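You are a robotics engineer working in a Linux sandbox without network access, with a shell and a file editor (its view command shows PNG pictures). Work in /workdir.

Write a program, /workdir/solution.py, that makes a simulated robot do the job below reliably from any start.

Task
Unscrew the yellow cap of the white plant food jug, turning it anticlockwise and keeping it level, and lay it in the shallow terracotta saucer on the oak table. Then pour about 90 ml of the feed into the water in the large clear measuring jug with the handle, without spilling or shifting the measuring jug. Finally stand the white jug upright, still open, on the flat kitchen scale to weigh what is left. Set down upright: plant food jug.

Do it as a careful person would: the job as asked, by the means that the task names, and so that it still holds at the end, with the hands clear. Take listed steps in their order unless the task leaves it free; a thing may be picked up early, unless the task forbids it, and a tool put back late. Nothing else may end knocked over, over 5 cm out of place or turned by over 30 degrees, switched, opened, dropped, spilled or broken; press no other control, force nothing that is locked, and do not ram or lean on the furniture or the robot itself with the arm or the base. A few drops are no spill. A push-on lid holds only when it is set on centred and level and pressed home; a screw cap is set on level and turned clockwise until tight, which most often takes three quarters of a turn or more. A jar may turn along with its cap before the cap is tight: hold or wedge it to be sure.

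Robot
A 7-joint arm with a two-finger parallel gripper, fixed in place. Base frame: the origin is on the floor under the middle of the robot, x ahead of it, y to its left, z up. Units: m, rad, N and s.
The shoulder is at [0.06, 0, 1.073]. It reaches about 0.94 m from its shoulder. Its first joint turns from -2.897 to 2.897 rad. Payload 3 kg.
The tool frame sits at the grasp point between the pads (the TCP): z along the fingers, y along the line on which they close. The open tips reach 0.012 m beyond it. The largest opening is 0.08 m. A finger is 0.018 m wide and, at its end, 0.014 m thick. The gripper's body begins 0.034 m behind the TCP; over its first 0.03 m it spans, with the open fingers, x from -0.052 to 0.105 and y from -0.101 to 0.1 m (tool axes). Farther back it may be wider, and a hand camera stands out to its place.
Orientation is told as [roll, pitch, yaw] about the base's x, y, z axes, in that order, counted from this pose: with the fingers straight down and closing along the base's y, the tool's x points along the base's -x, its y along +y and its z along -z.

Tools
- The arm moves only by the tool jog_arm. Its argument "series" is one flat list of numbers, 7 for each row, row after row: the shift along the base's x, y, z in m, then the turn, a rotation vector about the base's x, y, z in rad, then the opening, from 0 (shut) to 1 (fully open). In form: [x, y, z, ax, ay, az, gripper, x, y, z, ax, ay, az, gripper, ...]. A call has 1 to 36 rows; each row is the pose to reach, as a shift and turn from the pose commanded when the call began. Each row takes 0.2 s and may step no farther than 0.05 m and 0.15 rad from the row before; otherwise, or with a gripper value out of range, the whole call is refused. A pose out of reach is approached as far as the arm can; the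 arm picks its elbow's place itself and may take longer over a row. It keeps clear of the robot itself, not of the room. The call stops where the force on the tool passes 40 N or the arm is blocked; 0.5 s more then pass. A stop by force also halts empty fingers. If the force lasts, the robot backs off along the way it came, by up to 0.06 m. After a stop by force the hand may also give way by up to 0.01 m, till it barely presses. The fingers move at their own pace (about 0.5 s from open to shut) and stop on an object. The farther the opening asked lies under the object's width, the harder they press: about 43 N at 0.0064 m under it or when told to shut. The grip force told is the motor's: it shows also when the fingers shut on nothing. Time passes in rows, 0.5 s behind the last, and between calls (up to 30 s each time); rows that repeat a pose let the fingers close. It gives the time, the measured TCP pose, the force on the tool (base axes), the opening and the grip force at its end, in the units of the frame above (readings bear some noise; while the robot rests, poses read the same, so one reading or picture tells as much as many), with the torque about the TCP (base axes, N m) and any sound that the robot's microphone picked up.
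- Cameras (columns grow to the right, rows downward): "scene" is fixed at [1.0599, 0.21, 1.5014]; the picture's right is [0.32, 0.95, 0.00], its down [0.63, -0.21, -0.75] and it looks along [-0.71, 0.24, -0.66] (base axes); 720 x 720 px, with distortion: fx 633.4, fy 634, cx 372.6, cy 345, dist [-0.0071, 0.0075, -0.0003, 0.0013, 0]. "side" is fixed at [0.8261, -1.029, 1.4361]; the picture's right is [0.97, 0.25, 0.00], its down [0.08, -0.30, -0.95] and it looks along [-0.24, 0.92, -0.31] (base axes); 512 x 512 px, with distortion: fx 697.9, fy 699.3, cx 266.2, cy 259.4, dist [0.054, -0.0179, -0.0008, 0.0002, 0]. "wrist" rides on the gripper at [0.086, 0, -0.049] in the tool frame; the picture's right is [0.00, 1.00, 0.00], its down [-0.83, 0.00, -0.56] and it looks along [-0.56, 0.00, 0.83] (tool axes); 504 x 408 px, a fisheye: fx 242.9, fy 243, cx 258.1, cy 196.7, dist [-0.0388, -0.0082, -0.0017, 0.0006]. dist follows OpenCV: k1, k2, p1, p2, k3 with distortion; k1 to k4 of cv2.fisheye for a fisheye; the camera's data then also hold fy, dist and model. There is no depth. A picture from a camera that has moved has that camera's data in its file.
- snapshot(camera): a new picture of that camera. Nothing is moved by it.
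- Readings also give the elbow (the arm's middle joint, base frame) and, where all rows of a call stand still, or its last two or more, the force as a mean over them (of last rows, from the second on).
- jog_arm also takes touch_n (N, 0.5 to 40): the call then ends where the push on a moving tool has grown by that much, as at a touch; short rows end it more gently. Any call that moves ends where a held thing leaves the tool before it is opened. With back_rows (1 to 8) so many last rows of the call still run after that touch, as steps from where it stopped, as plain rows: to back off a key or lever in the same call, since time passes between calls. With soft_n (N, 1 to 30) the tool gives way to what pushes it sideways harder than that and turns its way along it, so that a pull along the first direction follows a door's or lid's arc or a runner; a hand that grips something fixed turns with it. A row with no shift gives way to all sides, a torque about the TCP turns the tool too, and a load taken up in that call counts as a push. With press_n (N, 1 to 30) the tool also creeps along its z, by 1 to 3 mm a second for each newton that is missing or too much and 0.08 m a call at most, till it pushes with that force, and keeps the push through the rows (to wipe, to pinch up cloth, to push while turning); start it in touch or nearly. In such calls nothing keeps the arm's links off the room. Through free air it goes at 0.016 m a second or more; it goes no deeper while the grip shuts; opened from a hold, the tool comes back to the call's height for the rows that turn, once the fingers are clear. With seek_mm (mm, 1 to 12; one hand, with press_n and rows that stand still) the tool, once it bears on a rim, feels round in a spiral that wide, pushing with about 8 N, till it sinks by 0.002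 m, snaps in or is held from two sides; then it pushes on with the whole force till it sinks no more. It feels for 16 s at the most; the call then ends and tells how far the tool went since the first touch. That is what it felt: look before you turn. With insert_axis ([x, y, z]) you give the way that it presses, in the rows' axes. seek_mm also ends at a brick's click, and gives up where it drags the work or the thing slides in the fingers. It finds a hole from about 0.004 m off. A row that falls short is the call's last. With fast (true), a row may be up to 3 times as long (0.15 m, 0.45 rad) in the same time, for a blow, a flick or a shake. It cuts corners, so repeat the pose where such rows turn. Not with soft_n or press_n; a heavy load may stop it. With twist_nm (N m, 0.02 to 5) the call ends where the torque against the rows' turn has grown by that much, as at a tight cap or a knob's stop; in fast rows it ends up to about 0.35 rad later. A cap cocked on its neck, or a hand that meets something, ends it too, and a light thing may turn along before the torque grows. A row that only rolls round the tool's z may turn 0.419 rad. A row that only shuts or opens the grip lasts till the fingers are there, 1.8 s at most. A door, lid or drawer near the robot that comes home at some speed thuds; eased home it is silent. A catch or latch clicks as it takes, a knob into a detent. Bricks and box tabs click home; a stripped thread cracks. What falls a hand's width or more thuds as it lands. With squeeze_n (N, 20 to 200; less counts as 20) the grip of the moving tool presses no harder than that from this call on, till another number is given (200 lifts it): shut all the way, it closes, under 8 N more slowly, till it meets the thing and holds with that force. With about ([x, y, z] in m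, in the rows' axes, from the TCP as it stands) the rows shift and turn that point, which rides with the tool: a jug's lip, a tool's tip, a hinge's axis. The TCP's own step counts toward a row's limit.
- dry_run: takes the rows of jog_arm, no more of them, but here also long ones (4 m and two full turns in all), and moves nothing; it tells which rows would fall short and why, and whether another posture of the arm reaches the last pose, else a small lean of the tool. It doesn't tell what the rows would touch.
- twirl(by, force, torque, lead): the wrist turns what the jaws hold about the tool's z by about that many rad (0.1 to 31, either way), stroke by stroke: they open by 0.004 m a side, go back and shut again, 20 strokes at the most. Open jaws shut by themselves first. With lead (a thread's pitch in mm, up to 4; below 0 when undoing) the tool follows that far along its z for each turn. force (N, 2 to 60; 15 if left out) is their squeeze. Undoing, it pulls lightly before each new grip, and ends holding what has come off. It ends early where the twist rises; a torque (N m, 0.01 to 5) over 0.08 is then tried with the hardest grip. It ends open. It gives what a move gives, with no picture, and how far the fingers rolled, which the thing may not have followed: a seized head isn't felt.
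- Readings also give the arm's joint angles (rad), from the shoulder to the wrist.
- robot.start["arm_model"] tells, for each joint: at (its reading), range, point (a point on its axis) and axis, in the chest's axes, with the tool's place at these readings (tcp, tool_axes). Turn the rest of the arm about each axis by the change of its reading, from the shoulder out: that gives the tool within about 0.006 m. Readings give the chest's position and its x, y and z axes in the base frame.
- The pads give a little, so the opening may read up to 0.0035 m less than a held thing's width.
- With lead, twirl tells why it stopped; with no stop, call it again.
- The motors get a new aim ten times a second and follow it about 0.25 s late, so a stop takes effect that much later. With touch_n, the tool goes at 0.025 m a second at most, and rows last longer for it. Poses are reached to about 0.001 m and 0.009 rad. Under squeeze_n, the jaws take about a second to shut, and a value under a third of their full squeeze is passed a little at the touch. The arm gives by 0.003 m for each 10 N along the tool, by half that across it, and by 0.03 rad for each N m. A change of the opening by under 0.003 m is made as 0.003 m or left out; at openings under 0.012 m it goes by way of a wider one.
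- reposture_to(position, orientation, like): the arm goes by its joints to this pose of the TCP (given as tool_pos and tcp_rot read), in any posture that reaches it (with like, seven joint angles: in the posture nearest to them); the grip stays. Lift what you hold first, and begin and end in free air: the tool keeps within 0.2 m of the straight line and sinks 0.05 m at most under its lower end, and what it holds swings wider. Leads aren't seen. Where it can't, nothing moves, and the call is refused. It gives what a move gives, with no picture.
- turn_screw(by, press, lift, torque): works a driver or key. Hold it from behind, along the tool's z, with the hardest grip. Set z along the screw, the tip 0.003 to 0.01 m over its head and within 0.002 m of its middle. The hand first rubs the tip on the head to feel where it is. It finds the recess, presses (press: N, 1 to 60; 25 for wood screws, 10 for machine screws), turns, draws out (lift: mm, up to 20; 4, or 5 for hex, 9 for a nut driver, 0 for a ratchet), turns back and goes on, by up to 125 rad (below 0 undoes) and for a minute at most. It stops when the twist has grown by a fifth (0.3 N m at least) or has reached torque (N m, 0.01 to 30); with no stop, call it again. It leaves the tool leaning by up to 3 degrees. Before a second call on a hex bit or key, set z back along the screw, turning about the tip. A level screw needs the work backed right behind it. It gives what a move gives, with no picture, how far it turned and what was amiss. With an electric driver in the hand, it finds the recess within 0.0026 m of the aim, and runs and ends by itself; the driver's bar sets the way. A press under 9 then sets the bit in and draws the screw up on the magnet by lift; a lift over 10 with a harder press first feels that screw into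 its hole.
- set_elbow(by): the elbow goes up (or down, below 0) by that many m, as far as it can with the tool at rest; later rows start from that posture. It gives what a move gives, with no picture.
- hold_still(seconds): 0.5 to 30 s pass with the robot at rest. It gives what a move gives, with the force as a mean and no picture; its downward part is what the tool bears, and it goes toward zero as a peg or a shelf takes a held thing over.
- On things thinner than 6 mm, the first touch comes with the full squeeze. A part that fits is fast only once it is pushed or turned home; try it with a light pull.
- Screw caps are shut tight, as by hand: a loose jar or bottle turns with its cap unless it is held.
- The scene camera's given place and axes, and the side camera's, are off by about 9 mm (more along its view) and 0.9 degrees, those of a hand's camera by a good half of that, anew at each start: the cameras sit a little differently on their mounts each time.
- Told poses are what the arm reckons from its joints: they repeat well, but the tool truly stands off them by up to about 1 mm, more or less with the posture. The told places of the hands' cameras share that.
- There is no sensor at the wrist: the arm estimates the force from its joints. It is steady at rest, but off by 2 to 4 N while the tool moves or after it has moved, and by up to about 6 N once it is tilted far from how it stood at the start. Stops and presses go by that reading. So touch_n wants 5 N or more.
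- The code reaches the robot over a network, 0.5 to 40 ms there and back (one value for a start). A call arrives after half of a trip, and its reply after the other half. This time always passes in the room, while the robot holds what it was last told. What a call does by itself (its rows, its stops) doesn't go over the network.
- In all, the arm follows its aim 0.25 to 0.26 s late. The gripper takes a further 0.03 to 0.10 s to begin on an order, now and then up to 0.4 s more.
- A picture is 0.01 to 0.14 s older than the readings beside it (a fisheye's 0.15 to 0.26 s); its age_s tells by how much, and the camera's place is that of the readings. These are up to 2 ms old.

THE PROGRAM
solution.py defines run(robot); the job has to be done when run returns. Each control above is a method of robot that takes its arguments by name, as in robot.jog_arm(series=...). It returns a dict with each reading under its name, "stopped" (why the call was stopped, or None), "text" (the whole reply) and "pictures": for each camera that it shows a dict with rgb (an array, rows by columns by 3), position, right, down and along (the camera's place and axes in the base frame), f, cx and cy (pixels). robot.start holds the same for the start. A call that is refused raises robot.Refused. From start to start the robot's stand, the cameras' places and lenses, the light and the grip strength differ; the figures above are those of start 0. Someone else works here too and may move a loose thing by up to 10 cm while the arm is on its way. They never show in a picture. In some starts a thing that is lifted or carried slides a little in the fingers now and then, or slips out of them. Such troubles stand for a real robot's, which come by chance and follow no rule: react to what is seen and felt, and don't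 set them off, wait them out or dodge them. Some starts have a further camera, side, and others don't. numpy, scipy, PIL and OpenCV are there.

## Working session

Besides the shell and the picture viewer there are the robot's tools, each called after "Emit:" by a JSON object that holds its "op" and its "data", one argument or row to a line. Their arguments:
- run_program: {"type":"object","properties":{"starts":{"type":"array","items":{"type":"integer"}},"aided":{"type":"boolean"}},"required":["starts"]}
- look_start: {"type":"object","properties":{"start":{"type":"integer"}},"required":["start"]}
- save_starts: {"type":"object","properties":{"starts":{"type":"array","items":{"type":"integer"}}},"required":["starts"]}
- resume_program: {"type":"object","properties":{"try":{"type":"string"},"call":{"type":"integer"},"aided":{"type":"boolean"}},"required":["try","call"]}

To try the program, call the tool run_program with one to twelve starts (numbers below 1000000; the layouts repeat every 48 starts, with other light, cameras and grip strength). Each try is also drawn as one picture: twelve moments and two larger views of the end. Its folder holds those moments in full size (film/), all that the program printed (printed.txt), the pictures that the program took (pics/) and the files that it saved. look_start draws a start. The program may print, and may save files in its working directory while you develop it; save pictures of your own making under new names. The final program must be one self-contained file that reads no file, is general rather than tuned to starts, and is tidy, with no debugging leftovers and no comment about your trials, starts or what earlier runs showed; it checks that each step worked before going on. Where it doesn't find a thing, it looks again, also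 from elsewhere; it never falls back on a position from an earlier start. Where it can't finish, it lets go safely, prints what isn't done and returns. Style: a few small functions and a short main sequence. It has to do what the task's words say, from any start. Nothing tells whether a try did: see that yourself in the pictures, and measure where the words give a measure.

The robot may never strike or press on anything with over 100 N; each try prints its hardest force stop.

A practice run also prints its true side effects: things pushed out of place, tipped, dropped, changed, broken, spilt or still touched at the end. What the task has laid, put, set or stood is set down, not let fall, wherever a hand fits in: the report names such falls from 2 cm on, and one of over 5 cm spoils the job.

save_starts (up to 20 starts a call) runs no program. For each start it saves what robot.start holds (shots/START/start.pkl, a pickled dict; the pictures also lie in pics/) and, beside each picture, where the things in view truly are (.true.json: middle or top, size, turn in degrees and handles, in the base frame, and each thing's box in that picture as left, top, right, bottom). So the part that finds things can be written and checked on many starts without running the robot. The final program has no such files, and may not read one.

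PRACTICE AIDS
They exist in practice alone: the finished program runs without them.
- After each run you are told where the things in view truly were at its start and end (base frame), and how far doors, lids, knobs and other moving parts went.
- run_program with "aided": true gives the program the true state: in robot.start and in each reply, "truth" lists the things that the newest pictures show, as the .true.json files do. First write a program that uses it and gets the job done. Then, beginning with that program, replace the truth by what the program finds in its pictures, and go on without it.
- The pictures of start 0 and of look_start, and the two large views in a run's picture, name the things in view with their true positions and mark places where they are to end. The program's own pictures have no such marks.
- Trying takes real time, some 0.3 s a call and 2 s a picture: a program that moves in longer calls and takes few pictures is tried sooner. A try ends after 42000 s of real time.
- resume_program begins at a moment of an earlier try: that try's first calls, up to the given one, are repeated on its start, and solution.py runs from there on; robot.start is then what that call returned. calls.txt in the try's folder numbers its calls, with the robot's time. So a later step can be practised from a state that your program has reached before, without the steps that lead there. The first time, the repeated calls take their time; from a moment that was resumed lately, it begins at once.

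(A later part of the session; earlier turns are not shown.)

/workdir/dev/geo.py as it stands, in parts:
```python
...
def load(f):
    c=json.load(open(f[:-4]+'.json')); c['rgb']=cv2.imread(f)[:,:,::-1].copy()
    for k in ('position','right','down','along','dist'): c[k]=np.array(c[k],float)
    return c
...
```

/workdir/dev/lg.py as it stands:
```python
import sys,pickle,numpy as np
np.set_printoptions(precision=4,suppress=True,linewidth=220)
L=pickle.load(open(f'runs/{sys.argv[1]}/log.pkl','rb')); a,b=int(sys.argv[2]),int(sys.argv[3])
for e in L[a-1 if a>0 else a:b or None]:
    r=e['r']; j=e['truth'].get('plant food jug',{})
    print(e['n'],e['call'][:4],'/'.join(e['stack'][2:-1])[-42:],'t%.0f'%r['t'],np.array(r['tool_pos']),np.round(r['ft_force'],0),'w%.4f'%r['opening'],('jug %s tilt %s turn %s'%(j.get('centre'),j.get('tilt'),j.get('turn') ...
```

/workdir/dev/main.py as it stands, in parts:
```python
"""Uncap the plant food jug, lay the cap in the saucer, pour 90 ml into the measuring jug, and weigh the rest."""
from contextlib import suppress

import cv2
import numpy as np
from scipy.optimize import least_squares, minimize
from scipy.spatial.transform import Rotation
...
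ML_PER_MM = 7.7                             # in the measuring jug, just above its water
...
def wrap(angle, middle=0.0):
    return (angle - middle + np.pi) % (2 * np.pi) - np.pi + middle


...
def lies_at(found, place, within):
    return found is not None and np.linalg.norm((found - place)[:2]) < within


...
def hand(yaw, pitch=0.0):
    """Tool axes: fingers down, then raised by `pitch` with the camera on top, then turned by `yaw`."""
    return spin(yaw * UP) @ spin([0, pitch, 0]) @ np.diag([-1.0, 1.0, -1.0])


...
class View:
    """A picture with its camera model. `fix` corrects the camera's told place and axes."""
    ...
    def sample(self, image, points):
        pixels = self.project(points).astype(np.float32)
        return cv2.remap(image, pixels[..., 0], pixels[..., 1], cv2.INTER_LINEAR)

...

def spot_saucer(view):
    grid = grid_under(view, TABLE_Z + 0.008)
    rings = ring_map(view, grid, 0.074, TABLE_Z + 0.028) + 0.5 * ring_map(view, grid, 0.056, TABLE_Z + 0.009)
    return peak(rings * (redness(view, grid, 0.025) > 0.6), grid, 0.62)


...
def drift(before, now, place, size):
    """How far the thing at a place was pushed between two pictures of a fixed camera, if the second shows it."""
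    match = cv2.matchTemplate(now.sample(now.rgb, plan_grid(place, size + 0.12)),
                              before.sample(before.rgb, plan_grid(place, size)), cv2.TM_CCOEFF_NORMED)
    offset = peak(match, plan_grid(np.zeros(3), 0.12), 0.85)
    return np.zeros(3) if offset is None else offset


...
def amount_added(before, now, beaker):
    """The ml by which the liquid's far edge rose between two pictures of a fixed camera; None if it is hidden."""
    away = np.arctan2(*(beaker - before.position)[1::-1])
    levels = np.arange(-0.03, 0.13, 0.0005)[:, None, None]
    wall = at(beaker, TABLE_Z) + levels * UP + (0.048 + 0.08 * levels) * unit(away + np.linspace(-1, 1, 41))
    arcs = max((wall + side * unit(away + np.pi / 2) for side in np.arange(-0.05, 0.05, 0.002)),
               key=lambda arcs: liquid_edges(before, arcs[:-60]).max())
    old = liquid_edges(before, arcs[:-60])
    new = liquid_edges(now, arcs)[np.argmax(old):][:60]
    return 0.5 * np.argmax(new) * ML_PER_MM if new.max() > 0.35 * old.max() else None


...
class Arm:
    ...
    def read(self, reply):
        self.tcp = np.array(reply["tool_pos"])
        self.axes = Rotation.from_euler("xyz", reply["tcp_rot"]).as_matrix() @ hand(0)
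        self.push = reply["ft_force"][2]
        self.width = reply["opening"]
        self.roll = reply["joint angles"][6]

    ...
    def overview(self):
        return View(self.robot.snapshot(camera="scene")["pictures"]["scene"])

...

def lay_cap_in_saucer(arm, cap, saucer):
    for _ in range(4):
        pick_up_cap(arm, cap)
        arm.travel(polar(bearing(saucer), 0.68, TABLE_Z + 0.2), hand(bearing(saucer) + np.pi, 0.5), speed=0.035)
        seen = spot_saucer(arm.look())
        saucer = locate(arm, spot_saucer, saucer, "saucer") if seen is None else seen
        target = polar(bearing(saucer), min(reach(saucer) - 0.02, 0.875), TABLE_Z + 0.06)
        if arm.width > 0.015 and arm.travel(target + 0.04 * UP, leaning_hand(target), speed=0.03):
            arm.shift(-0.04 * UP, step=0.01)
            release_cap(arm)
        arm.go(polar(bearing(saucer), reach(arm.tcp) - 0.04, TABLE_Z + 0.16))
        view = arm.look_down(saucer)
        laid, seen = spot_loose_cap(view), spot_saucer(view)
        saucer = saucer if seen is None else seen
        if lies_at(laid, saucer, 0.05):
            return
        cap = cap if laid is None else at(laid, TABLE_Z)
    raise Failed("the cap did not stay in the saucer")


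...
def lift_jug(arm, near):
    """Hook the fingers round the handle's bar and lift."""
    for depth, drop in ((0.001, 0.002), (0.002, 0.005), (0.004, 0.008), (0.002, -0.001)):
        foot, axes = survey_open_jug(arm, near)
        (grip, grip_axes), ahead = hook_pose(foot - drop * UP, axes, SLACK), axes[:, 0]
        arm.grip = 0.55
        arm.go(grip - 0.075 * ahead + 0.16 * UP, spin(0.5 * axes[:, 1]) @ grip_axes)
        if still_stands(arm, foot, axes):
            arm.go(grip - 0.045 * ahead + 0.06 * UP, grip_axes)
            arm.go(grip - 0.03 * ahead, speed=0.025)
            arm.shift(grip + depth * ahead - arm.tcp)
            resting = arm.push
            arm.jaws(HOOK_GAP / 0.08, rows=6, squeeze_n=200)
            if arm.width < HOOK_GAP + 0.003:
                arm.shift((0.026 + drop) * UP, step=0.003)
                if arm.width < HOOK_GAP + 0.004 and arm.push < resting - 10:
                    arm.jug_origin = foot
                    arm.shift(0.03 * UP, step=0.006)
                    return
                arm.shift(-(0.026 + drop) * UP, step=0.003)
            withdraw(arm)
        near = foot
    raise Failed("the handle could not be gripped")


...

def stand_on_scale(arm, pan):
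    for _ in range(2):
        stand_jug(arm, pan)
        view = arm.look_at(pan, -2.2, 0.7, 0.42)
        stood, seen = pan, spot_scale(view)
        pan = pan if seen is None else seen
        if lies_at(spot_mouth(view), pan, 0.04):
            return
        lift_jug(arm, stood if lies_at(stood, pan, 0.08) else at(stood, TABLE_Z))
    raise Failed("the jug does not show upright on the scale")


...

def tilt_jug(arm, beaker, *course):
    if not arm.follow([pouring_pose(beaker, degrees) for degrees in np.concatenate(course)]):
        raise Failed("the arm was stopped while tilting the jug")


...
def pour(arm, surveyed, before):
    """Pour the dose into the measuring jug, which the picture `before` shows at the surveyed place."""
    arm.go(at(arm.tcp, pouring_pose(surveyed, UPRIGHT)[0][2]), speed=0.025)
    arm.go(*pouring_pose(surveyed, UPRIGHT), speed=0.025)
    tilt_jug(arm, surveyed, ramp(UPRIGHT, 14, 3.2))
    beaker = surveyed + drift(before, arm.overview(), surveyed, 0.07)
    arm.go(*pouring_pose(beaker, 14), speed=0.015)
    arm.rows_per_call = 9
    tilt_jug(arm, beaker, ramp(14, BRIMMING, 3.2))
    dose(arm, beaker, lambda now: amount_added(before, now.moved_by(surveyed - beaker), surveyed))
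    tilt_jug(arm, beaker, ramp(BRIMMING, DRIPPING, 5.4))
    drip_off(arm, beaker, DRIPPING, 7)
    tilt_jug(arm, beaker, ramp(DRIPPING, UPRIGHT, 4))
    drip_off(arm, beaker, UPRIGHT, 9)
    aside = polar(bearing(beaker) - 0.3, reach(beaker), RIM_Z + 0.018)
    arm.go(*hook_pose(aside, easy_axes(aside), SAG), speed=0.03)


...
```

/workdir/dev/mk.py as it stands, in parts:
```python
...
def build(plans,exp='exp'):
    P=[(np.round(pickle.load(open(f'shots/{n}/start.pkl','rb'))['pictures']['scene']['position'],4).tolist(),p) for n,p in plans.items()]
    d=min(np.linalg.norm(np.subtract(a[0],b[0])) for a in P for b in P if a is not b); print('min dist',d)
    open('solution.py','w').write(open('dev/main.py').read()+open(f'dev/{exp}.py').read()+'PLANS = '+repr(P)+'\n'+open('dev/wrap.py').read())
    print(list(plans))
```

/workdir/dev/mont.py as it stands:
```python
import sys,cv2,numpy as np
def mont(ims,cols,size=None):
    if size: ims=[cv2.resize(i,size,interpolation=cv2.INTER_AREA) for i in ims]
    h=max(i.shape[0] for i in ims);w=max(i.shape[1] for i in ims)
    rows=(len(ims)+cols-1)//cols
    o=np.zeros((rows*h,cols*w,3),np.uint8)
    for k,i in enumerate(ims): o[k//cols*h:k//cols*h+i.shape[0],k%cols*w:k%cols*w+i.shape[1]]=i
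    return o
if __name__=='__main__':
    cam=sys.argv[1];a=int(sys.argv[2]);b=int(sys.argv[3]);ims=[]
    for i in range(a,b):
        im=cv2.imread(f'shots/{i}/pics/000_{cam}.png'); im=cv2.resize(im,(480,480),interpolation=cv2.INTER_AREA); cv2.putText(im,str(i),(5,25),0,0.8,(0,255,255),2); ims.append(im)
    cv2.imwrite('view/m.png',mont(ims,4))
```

View /workdir/view/m.png

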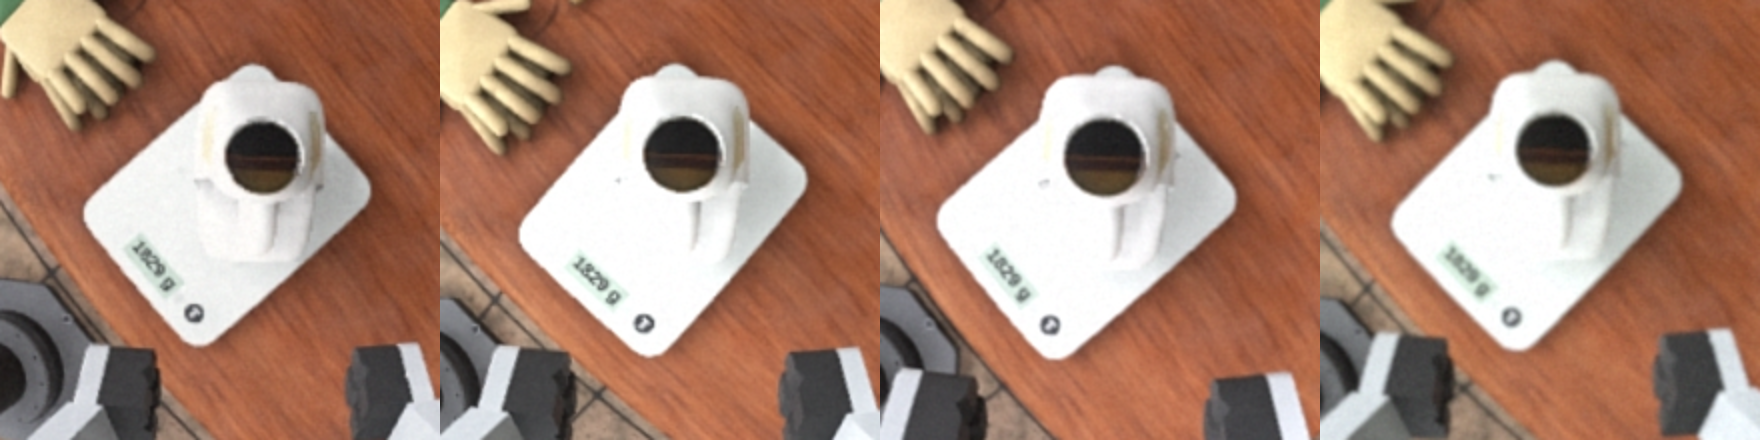

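```bash
cd /workdir; export PYTHONPATH=$PYTHONPATH:dev; cat > dev/t_hang.py <<'E'
import pickle,glob,sys,numpy as np
from main import *
np.set_printoptions(precision=0,suppress=True)
for run in sorted(sum([glob.glob('runs/'+a) for a in sys.argv[1:]],[])):
    L=pickle.load(open(run+'/log.pkl','rb')); S=[e for e in L if e['cam']=='scene']
    if len(S)<2: continue
    out=[]
    for e in [S[-1]]+S[2:3]*(len(S)>3):
        j=e['truth']['plant food jug']; r=e['r']; ax=Rotation.from_euler('xyz',r['tcp_rot']).as_matrix()@hand(0)
        out.append('tilt %s centre %s handle %s yaw %.0f w%.1f'%(j['tilt'],(np.array(j['centre'])-r['tool_pos'])@ax*1e3,(np.array(j['handles'][0])-r['tool_pos'])@ax*1e3,np.degrees(wrap(np.arctan2(ax[1,2],ax[0,2])-np.radians(j['yaw']+180))),r['opening']*1e3))
    print(run[5:],' || '.join(out))
E
python dev/t_hang.py '042_*' '041_*'; python dev/lg.py 042_start61 150 171 | cut -c1-150
```

```text
041_start38 tilt 1 centre [-22.  -1.  21.] handle [ -1.  -0. -19.] yaw -1 w9.7 || tilt 33 centre [-17.   0.  27.] handle [ -5.  -0. -18.] yaw -0 w10.3
041_start44 tilt 1 centre [-22.   0.  21.] handle [  0.   0. -20.] yaw -0 w9.2 || tilt 34 centre [-16.   1.  26.] handle [ -3.  -0. -18.] yaw -0 w9.2
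041_start46 tilt 1 centre [-22.  -1.  21.] handle [  0.   0. -19.] yaw 0 w8.8 || tilt 34 centre [-17.   0.  27.] handle [ -4.   1. -18.] yaw 0 w8.8
041_start48 tilt 1 centre [-21.   0.  21.] handle [  1.   1. -20.] yaw -0 w8.6 || tilt 35 centre [-16.   1.  26.] handle [ -4.   1. -19.] yaw -0 w8.6
041_start49 tilt 1 centre [-21.  -0.  21.] handle [  1.  -0. -19.] yaw 0 w8.4 || tilt 35 centre [-16.  -0.  26.] handle [ -3.  -1. -18.] yaw 0 w8.3
041_start51 tilt 1 centre [-21.   1.  21.] handle [  1.   1. -20.] yaw 0 w10.1 || tilt 33 centre [-17.   1.  25.] handle [ -5.   1. -19.] yaw 0 w10.4
041_start52 tilt 0 centre [-22.   0.  21.] handle [  1.  -0. -20.] yaw -0 w8.3 || tilt 35 centre [-16.   0.  25.] handle [ -3.   1. -18.] yaw -0 w7.9
041_start53 tilt 1 centre [-22.  -1.  21.] handle [ -1.  -0. -19.] yaw -1 w9.9 || tilt 35 centre [-16.   1.  27.] handle [ -3.   0. -18.] yaw 0 w8.8
041_start54 tilt 0 centre [-22.  -1.  22.] handle [  0.  -0. -19.] yaw -0 w8.4 || tilt 34 centre [-17.  -1.  27.] handle [ -4.  -0. -17.] yaw -0 w8.4
041_start55 tilt 1 centre [-21.  -0.  21.] handle [  0.   0. -19.] yaw -0 w9.2 || tilt 34 centre [-16.   0.  26.] handle [ -3.   1. -18.] yaw 0 w9.2
042_start45 tilt 4 centre [-21.   4.  21.] handle [  1.   3. -20.] yaw 1 w8.8
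042_start47 tilt 1 centre [-21.   1.  21.] handle [  1.   0. -19.] yaw 0 w7.5
042_start50 tilt 1 centre [-23.  -1.  21.] handle [ -1.  -1. -19.] yaw -0 w9.3
042_start56 tilt 2 centre [-20.   4.  21.] handle [  2.   3. -20.] yaw 0 w8.8
042_start59 tilt 3 centre [-20.   3.  23.] handle [  1.   1. -19.] yaw 0 w8.6
042_start60 tilt 2 centre [-20.   3.  21.] handle [  1.   2. -20.] yaw 1 w7.1
042_start61 tilt 3 centre [-20.  -2.  21.] handle [  1.  -2. -19.] yaw -1 w7.0
042_start62 tilt 4 centre [-21.   3.  21.] handle [  1.   2. -19.] yaw 2 w8.7
042_start63 tilt 1 centre [-23.  -0.  21.] handle [ -1.  -0. -19.] yaw 0 w7.6
042_start64 tilt 3 centre [-21.   3.  21.] handle [  0.   1. -20.] yaw 1 w9.0
150 jog_ run/lift_jug/shift t272 [0.7194 0.1229 0.883 ] [ -1.   0. -19.] w0.0070  
151 jog_ run/pour/go/travel t274 [0.7192 0.123  0.99  ] [ -1.   1. -19.] w0.0070  
152 jog_ run/pour/go/travel t282 [0.3275 0.6132 0.9931] [  1.  -1. -21.] w0.0070  real 9
153 jog_ run/pour/go/travel t285 [0.2427 0.6435 0.9926] [  2.  -0. -19.] w0.0070  
154 jog_ run/pour/go/travel t288 [0.4081 0.5982 0.9926] [ -1.   1. -18.] w0.0070  
155 snap run t288 [0.4081 0.5982 0.9926] [ -1.   1. -18.] w0.0070 jug [0.396, 0.62, 0.977] tilt 3 turn None 
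156 jog_ run/stand_on_scale/stand_jug/go/travel t293 [0.6259 0.3173 0.9107] [ -0.   0. -18.] w0.0070  real 5
157 jog_ run/stand_on_scale/stand_jug/go/travel t295 [0.6263 0.317  0.855 ] [  0.   1. -16.] w0.0070  
158 jog_ run/stand_on_scale/stand_jug/lower/shift t296 [0.6266 0.3178 0.8534] [ -0.   2. -16.] w0.0070  
159 jog_ run/stand_on_scale/stand_jug/lower/shift t296 [0.6261 0.3181 0.8507] [  0.   0. -17.] w0.0070  
160 jog_ run/stand_on_scale/stand_jug/lower/shift t297 [0.6264 0.3176 0.849 ] [  0.   1. -17.] w0.0070  
161 jog_ run/stand_on_scale/stand_jug/lower/shift t298 [0.6268 0.318  0.8488] [  1.   1. -13.] w0.0070  
162 jog_ run/stand_on_scale/stand_jug/lower/shift t299 [0.6266 0.318  0.8487] [-2.  1. -3.] w0.0070  
163 jog_ run/stand_on_scale/stand_jug/lower/shift t299 [0.6264 0.318  0.8487] [-3. -0.  4.] w0.0070  
164 jog_ run/stand_on_scale/stand_jug t301 [0.6259 0.3182 0.8468] [-1. -0.  2.] w0.0073  
165 jog_ run/stand_on_scale/stand_jug/withdraw/jaws t302 [0.6261 0.3175 0.8469] [0. 0. 4.] w0.0440  
166 jog_ un/stand_on_scale/stand_jug/withdraw/shift t304 [0.6216 0.2885 0.8463] [0. 3. 0.] w0.0440  
167 jog_ un/stand_on_scale/stand_jug/withdraw/shift t305 [0.6219 0.2885 0.8548] [ 2.  0. -2.] w0.0440  
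168 jog_ un/stand_on_scale/stand_jug/withdraw/shift t306 [0.6194 0.2686 0.9347] [-0.  2. -1.] w0.0440  
169 jog_ tand_on_scale/stand_jug/withdraw/go/travel t310 [0.6193 0.2699 1.0282] [-1.  0. -0.] w0.0440  
170 jog_ run/stand_on_scale/look_at/go/travel t311 [0.6227 0.2629 1.0628] [-1.  2. -1.] w0.0440  
171 snap run/stand_on_scale/look_at t311 [0.6227 0.2629 1.0628] [-1.  2. -1.] w0.0440 jug [0.62, 0.344, 0.831] tilt 0 turn None 
```

```bash
cd /workdir; export PYTHONPATH=$PYTHONPATH:dev; python - <<'E'
import pickle,glob,sys,numpy as np
from main import *
np.set_printoptions(precision=0,suppress=True)
for b in ('038','040','041','042'):
  out=[];park=[]
  for run in sorted(glob.glob(f'runs/{b}_*')):
    L=pickle.load(open(run+'/log.pkl','rb')); S=[e for e in L if e['cam']=='scene' and e['r']['opening']<0.015]
    if not S: continue
    e=S[0]; j=e['truth']['plant food jug']; r=e['r']; ax=Rotation.from_euler('xyz',r['tcp_rot']).as_matrix()@hand(0)
    i=max(i for i,x in enumerate(L) if x['stack'][-3:]==['lift_jug','jaws','follow'] and x['n']<e['n']); h=L[i-1]
    z=(h['r']['tool_pos'][2]-h['truth']['plant food jug']['handles'][0][2])*1e3
    out.append('%.0f(z%.0f)'%(((np.array(j['centre'])-r['tool_pos'])@ax*1e3)[1],z))
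  print(b,' '.join(out))
E
```

```text
038 -0(z3) -0(z3) -0(z4) 4(z2) 1(z3) 2(z2)
040 2(z3) 1(z3) 2(z3) 1(z3) -1(z3) 2(z3) 0(z3) -1(z2) 0(z3) -1(z3) 0(z2)
041 -0(z3) -1(z3) 1(z3) 1(z3) 1(z2) 0(z2) 1(z3) 1(z2) 1(z2) -0(z3)
042 4(z2) 1(z2) -1(z3) 4(z2) 3(z2) 3(z2) -2(z2) 3(z2) -0(z3) 3(z2)
```

```bash
cd /workdir; export PYTHONPATH=$PYTHONPATH:dev; python - <<'E'
import pickle,glob,sys,numpy as np
from main import *
for b in ('041','042'):
  for run in sorted(glob.glob(f'runs/{b}_*')):
    L=pickle.load(open(run+'/log.pkl','rb')); out=[]
    for i,x in enumerate(L):
        if x['stack'][-3:]==['lift_jug','jaws','follow']:
            hz=L[i-1]['truth']['plant food jug']['handles'][0][2]
            out.append('z '+'/'.join('%.1f'%((L[k]['r']['tool_pos'][2]-hz)*1e3) for k in (i-2,i-1,i))+' Fz '+'/'.join('%.0f'%L[k]['r']['ft_force'][2] for k in (i-2,i-1,i))+' w%.1f'%(x['r']['opening']*1e3))
    print(run[5:],' | '.join(out[:2]))
E
```

```text
041_start38 z 2.1/1.5/2.0 Fz 2/1/1 w7.7 | z 2.8/2.7/2.3 Fz 2/2/2 w8.8
041_start44 z 2.5/2.4/2.2 Fz 0/-2/-3 w8.5 | z 3.2/2.5/2.5 Fz -1/-3/-3 w8.1
041_start45 
041_start46 z 3.5/3.1/2.7 Fz -2/1/-1 w8.3 | z 3.2/2.6/2.4 Fz 3/2/2 w7.9
041_start47 z 3.4/3.8/3.4 Fz 0/-1/-2 w11.7 | z 4.2/4.8/4.7 Fz -0/-1/-2 w11.8
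041_start48 z 1.6/1.6/1.6 Fz -0/-1/-2 w7.6 | z 3.2/2.6/2.4 Fz 1/-1/-1 w8.2
041_start49 z 0.9/1.6/1.8 Fz 2/1/-0 w7.5 | z 3.2/2.2/2.5 Fz 1/0/-1 w8.1
041_start51 z 1.1/1.6/1.0 Fz -0/0/-1 w9.0 | z 2.7/2.1/2.4 Fz 1/0/0 w9.1
041_start52 z 1.7/1.6/1.2 Fz 0/0/1 w7.9 | z 2.7/3.2/2.9 Fz 1/1/-1 w7.9
041_start53 z 1.3/1.8/1.6 Fz -0/-0/-1 w7.3 | z 3.4/2.2/2.0 Fz 2/1/1 w8.6
041_start54 z 2.5/1.9/1.8 Fz -2/-2/-3 w7.8 | z 3.2/2.4/2.9 Fz 1/0/-1 w7.3
041_start55 z 2.8/2.8/1.7 Fz 2/0/0 w8.9 | z 3.0/2.8/2.7 Fz -0/-1/-1 w8.3
042_start45 z 2.4/2.2/2.4 Fz 0/-0/-0 w8.8 | z 1.1/1.9/1.9 Fz -4/0/-0 w8.8
042_start47 z -0.2/1.5/1.3 Fz -0/-1/-1 w8.2 | z 0.5/2.1/1.9 Fz -0/1/2 w7.4
042_start50 z 2.2/2.0/2.2 Fz 3/4/4 w8.3 | z 1.0/2.8/2.8 Fz -1/3/4 w9.0
042_start56 z 2.1/1.8/1.6 Fz 1/2/1 w8.1 | z 1.2/2.1/2.0 Fz 1/4/5 w8.8
042_start57 z 2.2/2.7/2.8 Fz 0/-1/0 w7.7 | z 0.6/2.8/2.7 Fz 1/6/7 w7.1
042_start58 
042_start59 z -0.4/0.7/0.8 Fz 1/2/1 w8.0 | z 1.2/1.6/1.6 Fz 3/0/1 w8.6
042_start60 z 1.3/1.9/1.9 Fz -1/-1/-1 w9.0 | z 0.7/2.0/2.0 Fz -1/1/2 w7.3
042_start61 z 1.0/1.7/1.9 Fz 1/1/-0 w9.2 | z 0.7/1.9/2.2 Fz 1/3/3 w7.0
042_start62 z 1.6/1.5/1.8 Fz -2/-0/-2 w8.0 | z 1.4/2.0/2.0 Fz -3/-1/-1 w8.7
042_start63 z 2.2/2.7/2.7 Fz -5/-5/-4 w8.4 | z 1.3/2.9/2.9 Fz -3/3/2 w7.2
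042_start64 z 1.1/2.1/1.2 Fz 1/0/2 w8.3 | z 0.7/1.6/1.7 Fz 4/5/2 w8.8
```

```bash
cd /workdir; export PYTHONPATH=$PYTHONPATH:dev; python - <<'E'
s=open('dev/main.py').read()
def rep(a,b):
    global s
    assert s.count(a)==1,(s.count(a),a)
    s=s.replace(a,b)
rep('''((0.001, 0.002), (0.002, 0.005), (0.004, 0.008), (0.002, -0.001))''','''((0.001, 0.001), (0.002, 0.003), (0.004, 0.0045), (0.002, -0.001))''')
rep('''        pan = pan if seen is None else seen
        if lies_at(spot_mouth''','''        pan = pan if seen is None or lies_at(seen, pan, 0.045) else seen
        if lies_at(spot_mouth''')
rep('''def stand_on_scale(arm, pan):
''','''def stand_on_scale(arm, pan):
    """Stand the jug on the pan, and do it again if the jug or the scale then shows elsewhere."""
''')
rep('''def lay_cap_in_saucer(arm, cap, saucer):
''','''def lay_cap_in_saucer(arm, cap, saucer):
    """Carry the cap over, set it down and see that it lies in the saucer."""
''')
rep('''def spot_saucer(view):
''','''def spot_saucer(view):
    """Two rings, the rim and the floor, in a reddish patch."""
''')
rep('''def tilt_jug(arm, beaker, *course):
''','''def tilt_jug(arm, beaker, *course):
    """Take the hand through these runs of tilts, one for each row."""
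''')
rep('''    beaker = surveyed + drift(before, arm.overview(), surveyed, 0.07)
''','''    beaker = surveyed + drift(before, arm.overview(), surveyed, 0.07)
''')
rep('''"""Uncap the plant food jug, lay the cap in the saucer, pour 90 ml into the measuring jug, and weigh the rest."""
''','''"""Uncap the plant food jug, lay the cap in the saucer, pour 90 ml into the measuring jug, and weigh the rest.

The jug is in the arm's way to the saucer, so the cap waits on the scale while the jug is stood aside.
In the names below, "jug" is the white plant food jug and "beaker" the clear measuring jug.
"""
''')
open('dev/main.py','w').write(s)
E
cp dev/main.py solution.py; awk 'length>120{print FILENAME": "FNR}' solution.py; python -c "import solution"; sed -n 1,32p solution.py; sed -n '/^# -* pouring/,$p' solution.py
```

```text
"""Uncap the plant food jug, lay the cap in the saucer, pour 90 ml into the measuring jug, and weigh the rest.

The jug is in the arm's way to the saucer, so the cap waits on the scale while the jug is stood aside.
In the names below, "jug" is the white plant food jug and "beaker" the clear measuring jug.
"""
from contextlib import suppress

import cv2
import numpy as np
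from scipy.optimize import least_squares, minimize
from scipy.spatial.transform import Rotation

UP = np.array([0.0, 0.0, 1.0])
SHOULDER = np.array([0.06, 0.0, 0.0])       # the floor under the first joint
LENS = np.array([0.086, 0.0, -0.049])       # the wrist camera's place and line of sight, in tool axes
SIGHT = np.array([-0.56, 0.0, 0.83])
TABLE_Z = 0.72
PAN_Z = TABLE_Z + 0.018
RIM_Z = TABLE_Z + 0.145                     # the measuring jug's rim
CAP_RADIUS, CAP_HEIGHT = 0.024, 0.022
CAP_TOP = 0.191                             # above the jug's foot
CAP_GRIP = 0.007                            # the pads hold the cap this far under its top
# The jug's own axes start under the neck, at its foot: x leads from the handle to the front, z up.
HOOK = np.array([-0.024, 0.0, 0.11])        # pads nearly shut here catch the handle's bar between them and the palm
HOOK_GAP = 0.008                            # shut any farther, they would jam in the handle's hole
LIP = np.array([0.0215, 0.0, 0.187])
TOE = np.array([0.06, 0.0, 0.0])
SLACK, SAG = 0.04, 0.19                     # the jug's nod against the hand when it stands and when it hangs
UPRIGHT, DRIPPING, BRIMMING = -11, 4, 36    # the hand's tilt in degrees, for a jug that hangs in it
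DOSE, DOSE_TILT = 90.0, 51.0                # ml, and the tilt at which a full jug gives that much in one go
DRIPS = 8.0                                 # ml that run off the jug's outside after a pour
ML_PER_MM = 7.7                             # in the measuring jug, just above its water
# ---------------------------------------------------------------- pouring

def pouring_pose(beaker, degrees):
    """The pose with the hand tipped so far, the jug's lip over the measuring jug and its toe just above the rim.

    The jug hangs ahead of the hand at first, rocks through its play at 34 degrees, and then lies against the palm.
    """
    tilt = np.radians(np.interp(degrees, [-11, 23, 36, 90], [0, 34, 34, 88]))
    axes, ahead = easy_axes(beaker, tilt), easy_axes(beaker)[:, 0]
    lead = min(np.interp(degrees, [46, 54], [0.032, 0.022]), (axes @ (LIP - TOE)) @ ahead / 2)
    foot = at(beaker + lead * ahead - axes @ LIP, RIM_Z + 0.018 - (axes @ TOE)[2])
    return hook_pose(foot, axes, tilt - np.radians(degrees))


def ramp(start, end, step):
    return np.linspace(start, end, int(np.ceil(abs(end - start) / step)) + 1)[1:]


def tilt_jug(arm, beaker, *course):
    """Take the hand through these runs of tilts, one for each row."""
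    if not arm.follow([pouring_pose(beaker, degrees) for degrees in np.concatenate(course)]):
        raise Failed("the arm was stopped while tilting the jug")


def dose(arm, beaker, added):
    """Pour in short goes, each a little steeper, until the level in the measuring jug has risen by the dose."""
    degrees = DOSE_TILT
    while degrees < 88:
        tilt_jug(arm, beaker, ramp(BRIMMING, degrees, 5), [degrees] * 12, ramp(degrees, BRIMMING, 5), [BRIMMING] * 6)
        amount = added(arm.overview())
        print("Feed in the measuring jug:", "its level is hidden." if amount is None else "%.0f ml so far." % amount)
        if amount is None or amount + DRIPS > DOSE - 15:
            return
        degrees += min((DOSE - amount - DRIPS) / 6, 7)
    raise Failed("the jug gives too little feed")


def drip_off(arm, beaker, degrees, sways):
    """Sway the jug gently, so that what has run down its outside drips into the measuring jug."""
    place, axes = pouring_pose(beaker, degrees)
    phases = np.arange(1, 9 * sways + 1) * 2 * np.pi / 9
    arm.follow([(place + 0.004 * np.sin(a) * axes[:, 1] + 0.003 * (1 - np.cos(a)) * UP, axes) for a in phases])


def pour(arm, surveyed, before):
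    """Pour the dose into the measuring jug, which the picture `before` shows at the surveyed place."""
    arm.go(at(arm.tcp, pouring_pose(surveyed, UPRIGHT)[0][2]), speed=0.025)
    arm.go(*pouring_pose(surveyed, UPRIGHT), speed=0.025)
    tilt_jug(arm, surveyed, ramp(UPRIGHT, 14, 3.2))
    beaker = surveyed + drift(before, arm.overview(), surveyed, 0.07)
    arm.go(*pouring_pose(beaker, 14), speed=0.015)
    arm.rows_per_call = 9
    tilt_jug(arm, beaker, ramp(14, BRIMMING, 3.2))
    dose(arm, beaker, lambda now: amount_added(before, now.moved_by(surveyed - beaker), surveyed))
    tilt_jug(arm, beaker, ramp(BRIMMING, DRIPPING, 5.4))
    drip_off(arm, beaker, DRIPPING, 7)
    tilt_jug(arm, beaker, ramp(DRIPPING, UPRIGHT, 4))
    drip_off(arm, beaker, UPRIGHT, 9)
    aside = polar(bearing(beaker) - 0.3, reach(beaker), RIM_Z + 0.018)
    arm.go(*hook_pose(aside, easy_axes(aside), SAG), speed=0.03)


# ---------------------------------------------------------------- the job

def let_go(arm):
    """Put down what the hand holds, and rise clear."""
    if arm.jug_origin is not None:
        for place in (arm.tcp, arm.jug_origin):
            arm.go(*hook_pose(at(place, RIM_Z + 0.06), easy_axes(place), SAG), speed=0.025)
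        return stand_jug(arm, arm.jug_origin)
    if arm.grip == 0 and arm.width > 0.015:
        arm.lower(5, arm.tcp[2] - TABLE_Z)
    arm.jaws(1.0)
    arm.shift(0.1 * UP, touch_n=6)


def run(robot):
    arm = Arm(robot)
    undone = ["unscrew the cap", "lay the cap in the saucer", "pour the feed", "stand the jug on the scale"]
    try:
        jug = first_guess(robot)
        pan = locate(arm, spot_scale, polar(bearing(jug) - 0.35, 0.7, TABLE_Z), "scale")
        cap = pan + 0.02 * unit(bearing(pan) + np.pi / 2)
        jug = unscrew_cap(arm, jug)
        put_cap_aside(arm, jug, cap)
        undone.pop(0)

        saucer = locate(arm, spot_saucer, jug, "saucer")
        jug = park_jug(arm, jug, saucer)
        lay_cap_in_saucer(arm, cap, saucer)
        undone.pop(0)

        pan = locate(arm, spot_scale, pan, "scale")
        beaker = locate(arm, spot_beaker, polar(bearing(saucer) + 0.3, 0.7, TABLE_Z), "measuring jug")
        before = arm.overview()
        lift_jug(arm, jug)
        pour(arm, beaker, before)
        undone.pop(0)

        stand_on_scale(arm, pan + drift(before, arm.overview(), pan, 0.12))
        print("Done.")
    except (Failed, robot.Refused) as trouble:
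        print("Not done: %s (%s)." % (", ".join(undone), trouble))
        with suppress(Failed, robot.Refused):
            let_go(arm)
```

```bash
cd /workdir; export PYTHONPATH=$PYTHONPATH:dev; python - <<'E'
s=open('dev/main.py').read()
def rep(a,b):
    global s
    assert s.count(a)==1,(s.count(a),a)
    s=s.replace(a,b)
rep('''    return 0.5 * np.argmax(new) * ML_PER_MM if new.max() > 0.35 * old.max() else None
''','''    amount = 0.5 * np.argmax(new) * ML_PER_MM
    tinted = np.abs(now.sample(now.rgb, arcs[:40]) - before.sample(before.rgb, arcs[:40])).mean() > 30
    return amount if new.max() > 0.35 * old.max() and (amount > 10 or not tinted) else None
''')
rep('''between two pictures of a fixed camera; None if it is hidden."""''','''between two pictures of a fixed camera; None if that is unclear."""''')
rep('''"its level is hidden." if''','''"not readable." if''')
open('dev/main.py','w').write(s)
E
cp dev/main.py solution.py; awk 'length>120{print FILENAME": "FNR}' solution.py; python - <<'E'
import pickle,numpy as np
from main import *
for n in (38,46,48,49,51,52,53,54):
    L=pickle.load(open(f'runs/041_start{n}/log.pkl','rb')); b=next(e['beaker'] for e in L if 'pour' in e['stack'] and e['beaker'] is not None)
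    E=[View(e['pic']) for e in L if e['cam']=='scene']
    print(n,[None if (a:=amount_added(E[0],v,b)) is None else round(a) for v in E[1:]],end='; ')
E
```

```text
38 [0, 77, None]; 46 [None, None, 92]; 48 [0, 85, None]; 49 [0, 73, 85, None]; 51 [0, 77, None]; 52 [0, 85, None]; 53 [0, 77, None]; 54 [0, 62, 65, 81, 77]; 
```

Emit:
{"op": "run_program", "data": {
  "starts": [65,66,67,68,69,70,71,72,73,74,75,76]
}}

```text
start 65: the program ran to its end; ended at 366 s after 202 calls; force stops 0; side effects: none; picture: runs/043_start65/film.png
truly, at the start (base frame, m): plant food jug middle [0.389, 0.531, 0.845], turned -45.0 degrees; measuring jug middle [0.164, 0.743, 0.792], turned 85.0 degrees; kitchen scale pan top [0.593, 0.38, 0.738], turned -45.0 degrees; lid middle [0.389, 0.531, 0.931], turned -45.0 degrees; kitchen scale tare button middle [0.558, 0.268, 0.739], slid to -0.0 (shut 0.0, open 0.002); kitchen scale middle [0.58, 0.368, 0.729], turned -45.0 degrees
truly, at the end (base frame, m): plant food jug middle [0.593, 0.382, 0.831], turned -93.0 degrees; measuring jug middle [0.164, 0.743, 0.792], turned 85.0 degrees; kitchen scale pan top [0.593, 0.38, 0.738], turned -45.0 degrees; kitchen scale tare button middle [0.558, 0.268, 0.739], slid to -0.0 (shut 0.0, open 0.002); kitchen scale middle [0.58, 0.368, 0.729], turned -45.0 degrees; right work glove middle [0.406, 0.546, 0.744], turned -38.0 degrees
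truly, parts that move: kitchen scale tare button slides from 0 (shut) to 2 (open) mm: -0 at the start, -0 to -0 on the way, -0 at the end
Feed in the measuring jug: not readable.
Done.

start 66: the program ran to its end; ended at 362 s after 201 calls; force stops 0; side effects: none; picture: runs/043_start66/film.png
truly, at the start (base frame, m): plant food jug middle [0.46, 0.531, 0.845], turned -45.0 degrees; measuring jug middle [0.235, 0.743, 0.792], turned 85.0 degrees; kitchen scale pan top [0.663, 0.38, 0.738], turned -45.0 degrees; lid middle [0.46, 0.531, 0.931], turned -45.0 degrees
truly, at the end (base frame, m): plant food jug middle [0.666, 0.381, 0.831], turned -97.0 degrees; measuring jug middle [0.235, 0.743, 0.792], turned 85.0 degrees; kitchen scale pan top [0.663, 0.38, 0.738], turned -45.0 degrees; kitchen scale tare button middle [0.629, 0.268, 0.739], slid to -0.0 (shut 0.0, open 0.002); kitchen scale middle [0.651, 0.368, 0.729], turned -45.0 degrees; right work glove middle [0.477, 0.546, 0.744], turned -38.0 degrees
truly, parts that move: kitchen scale tare button slides from 0 (shut) to 2 (open) mm: -0 at the start, -0 to -0 on the way, -0 at the end
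Feed in the measuring jug: 77 ml so far.
Done.

start 67: the program ran to its end; ended at 364 s after 205 calls; force stops 0; side effects: none; picture: runs/043_start67/film.png
truly, at the start (base frame, m): plant food jug middle [0.424, 0.495, 0.845], turned -45.0 degrees; measuring jug middle [0.199, 0.708, 0.792], turned 85.0 degrees; kitchen scale pan top [0.628, 0.345, 0.738], turned -45.0 degrees; lid middle [0.424, 0.496, 0.931], turned -45.0 degrees
truly, at the end (base frame, m): plant food jug middle [0.627, 0.345, 0.831], turned -97.0 degrees; measuring jug middle [0.199, 0.708, 0.792], turned 85.0 degrees; kitchen scale pan top [0.628, 0.345, 0.738], turned -45.0 degrees; kitchen scale tare button middle [0.593, 0.233, 0.739], slid to -0.0 (shut 0.0, open 0.002); kitchen scale middle [0.615, 0.332, 0.729], turned -45.0 degrees; right work glove middle [0.441, 0.511, 0.744], turned -38.0 degrees
truly, parts that move: kitchen scale tare button slides from 0 (shut) to 2 (open) mm: -0 at the start, -0 to -0 on the way, -0 at the end; small spray bottle trigger turns from 0 (shut) to 20 (open) degrees: -0 at the start, -0 to -0 on the way, -0 at the end
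Feed in the measuring jug: 77 ml so far.
Done.

start 68: the program ran to its end; ended at 370 s after 208 calls; force stops 0; side effects: none; picture: runs/043_start68/film.png
truly, at the start (base frame, m): plant food jug middle [0.353, 0.566, 0.845], turned -45.0 degrees; measuring jug middle [0.128, 0.778, 0.792], turned 85.0 degrees; kitchen scale pan top [0.557, 0.416, 0.738], turned -45.0 degrees; lid middle [0.353, 0.566, 0.931], turned -45.0 degrees; right work glove middle [0.371, 0.582, 0.744], turned -38.0 degrees; left work glove middle [0.336, 0.555, 0.728], turned -45.0 degrees
truly, at the end (base frame, m): plant food jug middle [0.554, 0.414, 0.831], turned -89.0 degrees; measuring jug middle [0.128, 0.778, 0.792], turned 85.0 degrees; kitchen scale pan top [0.557, 0.416, 0.738], turned -45.0 degrees; kitchen scale tare button middle [0.522, 0.304, 0.739], slid to -0.0 (shut 0.0, open 0.002); kitchen scale middle [0.544, 0.403, 0.729], turned -45.0 degrees
truly, parts that move: kitchen scale tare button slides from 0 (shut) to 2 (open) mm: -0 at the start, -0 to -0 on the way, -0 at the end
Feed in the measuring jug: 77 ml so far.
Done.

start 69: the program ran to its end; ended at 358 s after 201 calls; force stops 0; side effects: none; picture: runs/043_start69/film.png
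truly, at the start (base frame, m): plant food jug middle [0.424, 0.566, 0.845], turned -45.0 degrees; measuring jug middle [0.199, 0.778, 0.792], turned 85.0 degrees; kitchen scale pan top [0.628, 0.416, 0.738], turned -45.0 degrees
truly, at the end (base frame, m): plant food jug middle [0.625, 0.414, 0.831], turned -92.0 degrees; measuring jug middle [0.199, 0.778, 0.792], turned 85.0 degrees; kitchen scale pan top [0.628, 0.416, 0.738], turned -45.0 degrees; kitchen scale tare button middle [0.593, 0.303, 0.739], slid to -0.0 (shut 0.0, open 0.002); kitchen scale middle [0.615, 0.403, 0.729], turned -45.0 degrees; right work glove middle [0.441, 0.582, 0.744], turned -37.0 degrees
truly, parts that move: kitchen scale tare button slides from 0 (shut) to 2 (open) mm: -0 at the start, -0 to -0 on the way, -0 at the end
Feed in the measuring jug: 85 ml so far.
Done.

start 70: the program ran to its end; ended at 365 s after 202 calls; force stops 0; side effects: none; picture: runs/043_start70/film.png
truly, at the start (base frame, m): plant food jug middle [0.354, 0.495, 0.845], turned -45.0 degrees; measuring jug middle [0.129, 0.708, 0.792], turned 85.0 degrees; kitchen scale pan top [0.557, 0.345, 0.738], turned -45.0 degrees; lid middle [0.354, 0.496, 0.931], turned -45.0 degrees; kitchen scale tare button middle [0.523, 0.233, 0.739], slid to -0.0 (shut 0.0, open 0.002)
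truly, at the end (base frame, m): plant food jug middle [0.558, 0.345, 0.831], turned -94.0 degrees; measuring jug middle [0.129, 0.708, 0.792], turned 85.0 degrees; kitchen scale pan top [0.557, 0.345, 0.738], turned -45.0 degrees; kitchen scale tare button middle [0.523, 0.233, 0.739], slid to -0.0 (shut 0.0, open 0.002); kitchen scale middle [0.544, 0.332, 0.729], turned -45.0 degrees; right work glove middle [0.37, 0.511, 0.744], turned -38.0 degrees
truly, parts that move: kitchen scale tare button slides from 0 (shut) to 2 (open) mm: -0 at the start, -0 to -0 on the way, -0 at the end; small spray bottle trigger turns from 0 (shut) to 20 (open) degrees: -0 at the start, -0 to -0 on the way, -0 at the end; propagator vent slides from 0 (shut) to 33 (open) mm: 0 at the start, 0 to 0 on the way, 0 at the end
Feed in the measuring jug: 92 ml so far.
Done.

start 71: the program ran to its end; ended at 364 s after 200 calls; force stops 0; side effects: none; picture: runs/043_start71/film.png
truly, at the start (base frame, m): plant food jug middle [0.389, 0.531, 0.845], turned -45.0 degrees; measuring jug middle [0.164, 0.743, 0.792], turned 85.0 degrees; kitchen scale pan top [0.593, 0.38, 0.738], turned -45.0 degrees; lid middle [0.389, 0.531, 0.931], turned -45.0 degrees
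truly, at the end (base frame, m): plant food jug middle [0.592, 0.38, 0.831], turned -93.0 degrees; measuring jug middle [0.164, 0.743, 0.792], turned 85.0 degrees; kitchen scale pan top [0.593, 0.38, 0.738], turned -45.0 degrees; kitchen scale tare button middle [0.558, 0.268, 0.739], slid to -0.0 (shut 0.0, open 0.002); kitchen scale middle [0.58, 0.368, 0.729], turned -45.0 degrees; right work glove middle [0.406, 0.546, 0.744], turned -38.0 degrees
truly, parts that move: kitchen scale tare button slides from 0 (shut) to 2 (open) mm: -0 at the start, -0 to -0 on the way, -0 at the end; small spray bottle trigger turns from 0 (shut) to 20 (open) degrees: -0 at the start, -0 to -0 on the way, -0 at the end
Feed in the measuring jug: 85 ml so far.
Done.

start 72: the program ran to its end; ended at 361 s after 202 calls; force stops 0; side effects: none; picture: runs/043_start72/film.png
truly, at the start (base frame, m): plant food jug middle [0.46, 0.531, 0.845], turned -45.0 degrees; measuring jug middle [0.235, 0.743, 0.792], turned 85.0 degrees; kitchen scale pan top [0.663, 0.38, 0.738], turned -45.0 degrees; lid middle [0.46, 0.531, 0.931], turned -45.0 degrees; kitchen scale tare button middle [0.629, 0.268, 0.739], slid to -0.0 (shut 0.0, open 0.002)
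truly, at the end (base frame, m): plant food jug middle [0.662, 0.379, 0.831], turned -96.0 degrees; measuring jug middle [0.235, 0.743, 0.792], turned 85.0 degrees; kitchen scale pan top [0.663, 0.38, 0.738], turned -45.0 degrees; kitchen scale tare button middle [0.629, 0.268, 0.739], slid to -0.0 (shut 0.0, open 0.002); kitchen scale middle [0.651, 0.368, 0.729], turned -45.0 degrees; right work glove middle [0.476, 0.546, 0.744], turned -38.0 degrees
truly, parts that move: kitchen scale tare button slides from 0 (shut) to 2 (open) mm: -0 at the start, -0 to -0 on the way, -0 at the end
Feed in the measuring jug: 81 ml so far.
Done.

start 73: the program ran to its end; ended at 360 s after 202 calls; force stops 0; side effects: none; picture: runs/043_start73/film.png
truly, at the start (base frame, m): plant food jug middle [0.424, 0.495, 0.845], turned -45.0 degrees; measuring jug middle [0.199, 0.708, 0.792], turned 85.0 degrees; kitchen scale pan top [0.628, 0.345, 0.738], turned -45.0 degrees; lid middle [0.424, 0.496, 0.931], turned -45.0 degrees
truly, at the end (base frame, m): plant food jug middle [0.629, 0.344, 0.831], turned -98.0 degrees; measuring jug middle [0.199, 0.708, 0.792], turned 85.0 degrees; kitchen scale pan top [0.628, 0.345, 0.738], turned -45.0 degrees; kitchen scale tare button middle [0.593, 0.233, 0.739], slid to -0.0 (shut 0.0, open 0.002); kitchen scale middle [0.615, 0.333, 0.729], turned -45.0 degrees; right work glove middle [0.441, 0.511, 0.744], turned -38.0 degrees
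truly, parts that move: kitchen scale tare button slides from 0 (shut) to 2 (open) mm: -0 at the start, -0 to -0 on the way, -0 at the end; small spray bottle trigger turns from 0 (shut) to 20 (open) degrees: -0 at the start, -0 to -0 on the way, -0 at the end
Feed in the measuring jug: 77 ml so far.
Done.

start 74: the program ran to its end; ended at 366 s after 201 calls; force stops 0; side effects: none; picture: runs/043_start74/film.png
truly, at the start (base frame, m): plant food jug middle [0.354, 0.566, 0.845], turned -45.0 degrees; measuring jug middle [0.129, 0.778, 0.792], turned 85.0 degrees; kitchen scale pan top [0.557, 0.416, 0.738], turned -45.0 degrees
truly, at the end (base frame, m): plant food jug middle [0.556, 0.414, 0.831], turned -89.0 degrees; measuring jug middle [0.129, 0.778, 0.792], turned 85.0 degrees; kitchen scale pan top [0.557, 0.416, 0.738], turned -45.0 degrees; kitchen scale tare button middle [0.523, 0.303, 0.739], slid to -0.0 (shut 0.0, open 0.002); kitchen scale middle [0.544, 0.403, 0.729], turned -45.0 degrees
truly, parts that move: kitchen scale tare button slides from 0 (shut) to 2 (open) mm: -0 at the start, -0 to -0 on the way, -0 at the end
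Feed in the measuring jug: not readable.
Done.

start 75: the program ran to its end; ended at 363 s after 202 calls; force stops 0; side effects: none; picture: runs/043_start75/film.png
truly, at the start (base frame, m): plant food jug middle [0.424, 0.566, 0.845], turned -45.0 degrees; measuring jug middle [0.199, 0.778, 0.792], turned 85.0 degrees; kitchen scale pan top [0.628, 0.416, 0.738], turned -45.0 degrees; lid middle [0.424, 0.566, 0.931], turned -45.0 degrees
truly, at the end (base frame, m): plant food jug middle [0.629, 0.414, 0.831], turned -93.0 degrees; measuring jug middle [0.199, 0.778, 0.792], turned 85.0 degrees; kitchen scale pan top [0.628, 0.416, 0.738], turned -45.0 degrees; kitchen scale tare button middle [0.593, 0.303, 0.739], slid to -0.0 (shut 0.0, open 0.002); kitchen scale middle [0.615, 0.403, 0.729], turned -45.0 degrees
truly, parts that move: kitchen scale tare button slides from 0 (shut) to 2 (open) mm: -0 at the start, -0 to -0 on the way, -0 at the end
Feed in the measuring jug: 81 ml so far.
Done.

start 76: the program ran to its end; ended at 380 s after 210 calls; force stops 2, the hardest at 44 N; side effects: none; picture: runs/043_start76/film.png
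truly, at the start (base frame, m): plant food jug middle [0.354, 0.495, 0.845], turned -45.0 degrees; measuring jug middle [0.129, 0.708, 0.792], turned 85.0 degrees; kitchen scale pan top [0.557, 0.345, 0.738], turned -45.0 degrees; lid middle [0.354, 0.496, 0.931], turned -45.0 degrees
truly, at the end (base frame, m): plant food jug middle [0.558, 0.347, 0.831], turned -94.0 degrees; measuring jug middle [0.129, 0.708, 0.792], turned 85.0 degrees; kitchen scale pan top [0.557, 0.345, 0.738], turned -45.0 degrees; kitchen scale tare button middle [0.523, 0.233, 0.739], slid to -0.0 (shut 0.0, open 0.002); kitchen scale middle [0.544, 0.332, 0.729], turned -45.0 degrees; right work glove middle [0.371, 0.511, 0.744], turned -38.0 degrees
truly, parts that move: kitchen scale tare button slides from 0 (shut) to 2 (open) mm: -0 at the start, -0 to -0 on the way, -0 at the end; small spray bottle trigger turns from 0 (shut) to 20 (open) degrees: -0 at the start, -0 to -0 on the way, -0 at the end; propagator vent slides from 0 (shut) to 33 (open) mm: 0 at the start, 0 to 0 on the way, 0 at the end
Feed in the measuring jug: 81 ml so far.
Done.
```

```bash
cd /workdir; export PYTHONPATH=$PYTHONPATH:dev; cmp solution.py runs/043_start65/solution.py && echo same; python - <<'E'
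import glob,cv2,numpy as np
from mont import mont
ims=[]
for run in sorted(glob.glob('runs/043_*')):
    f=sorted(glob.glob(run+'/pics/*_wrist.png'))[-1]; im=cv2.imread(f)
    im=cv2.resize(im[130:290,165:335],None,fx=2.7,fy=2.7,interpolation=cv2.INTER_CUBIC); cv2.putText(im,run[9:],(5,18),0,0.6,(0,255,255),1); ims.append(im)
cv2.imwrite('view/m.png',mont(ims,4))
ims=[]
for run in sorted(glob.glob('runs/043_*')):
    f=sorted(glob.glob(run+'/pics/*_wrist.png'))[-1]; im=cv2.imread(f)[:330,10:494].copy(); cv2.putText(im,run[9:],(5,18),0,0.6,(0,255,255),1); ims.append(im)
cv2.imwrite('view/m2.png',mont(ims,4))
E
ls runs/043_start76 runs/043_start76/film; grep -n -i stop runs/043_start76/calls.txt | head
```

```text
same
runs/043_start76:
calls.txt
film
film.png
pics
printed.txt
solution.py

runs/043_start76/film:
00_0s.png
01_25s.png
02_51s.png
03_75s.png
04_103s.png
05_130s.png
06_164s.png
07_195s.png
08_247s.png
09_290s.png
10_348s.png
11_380s.png
```

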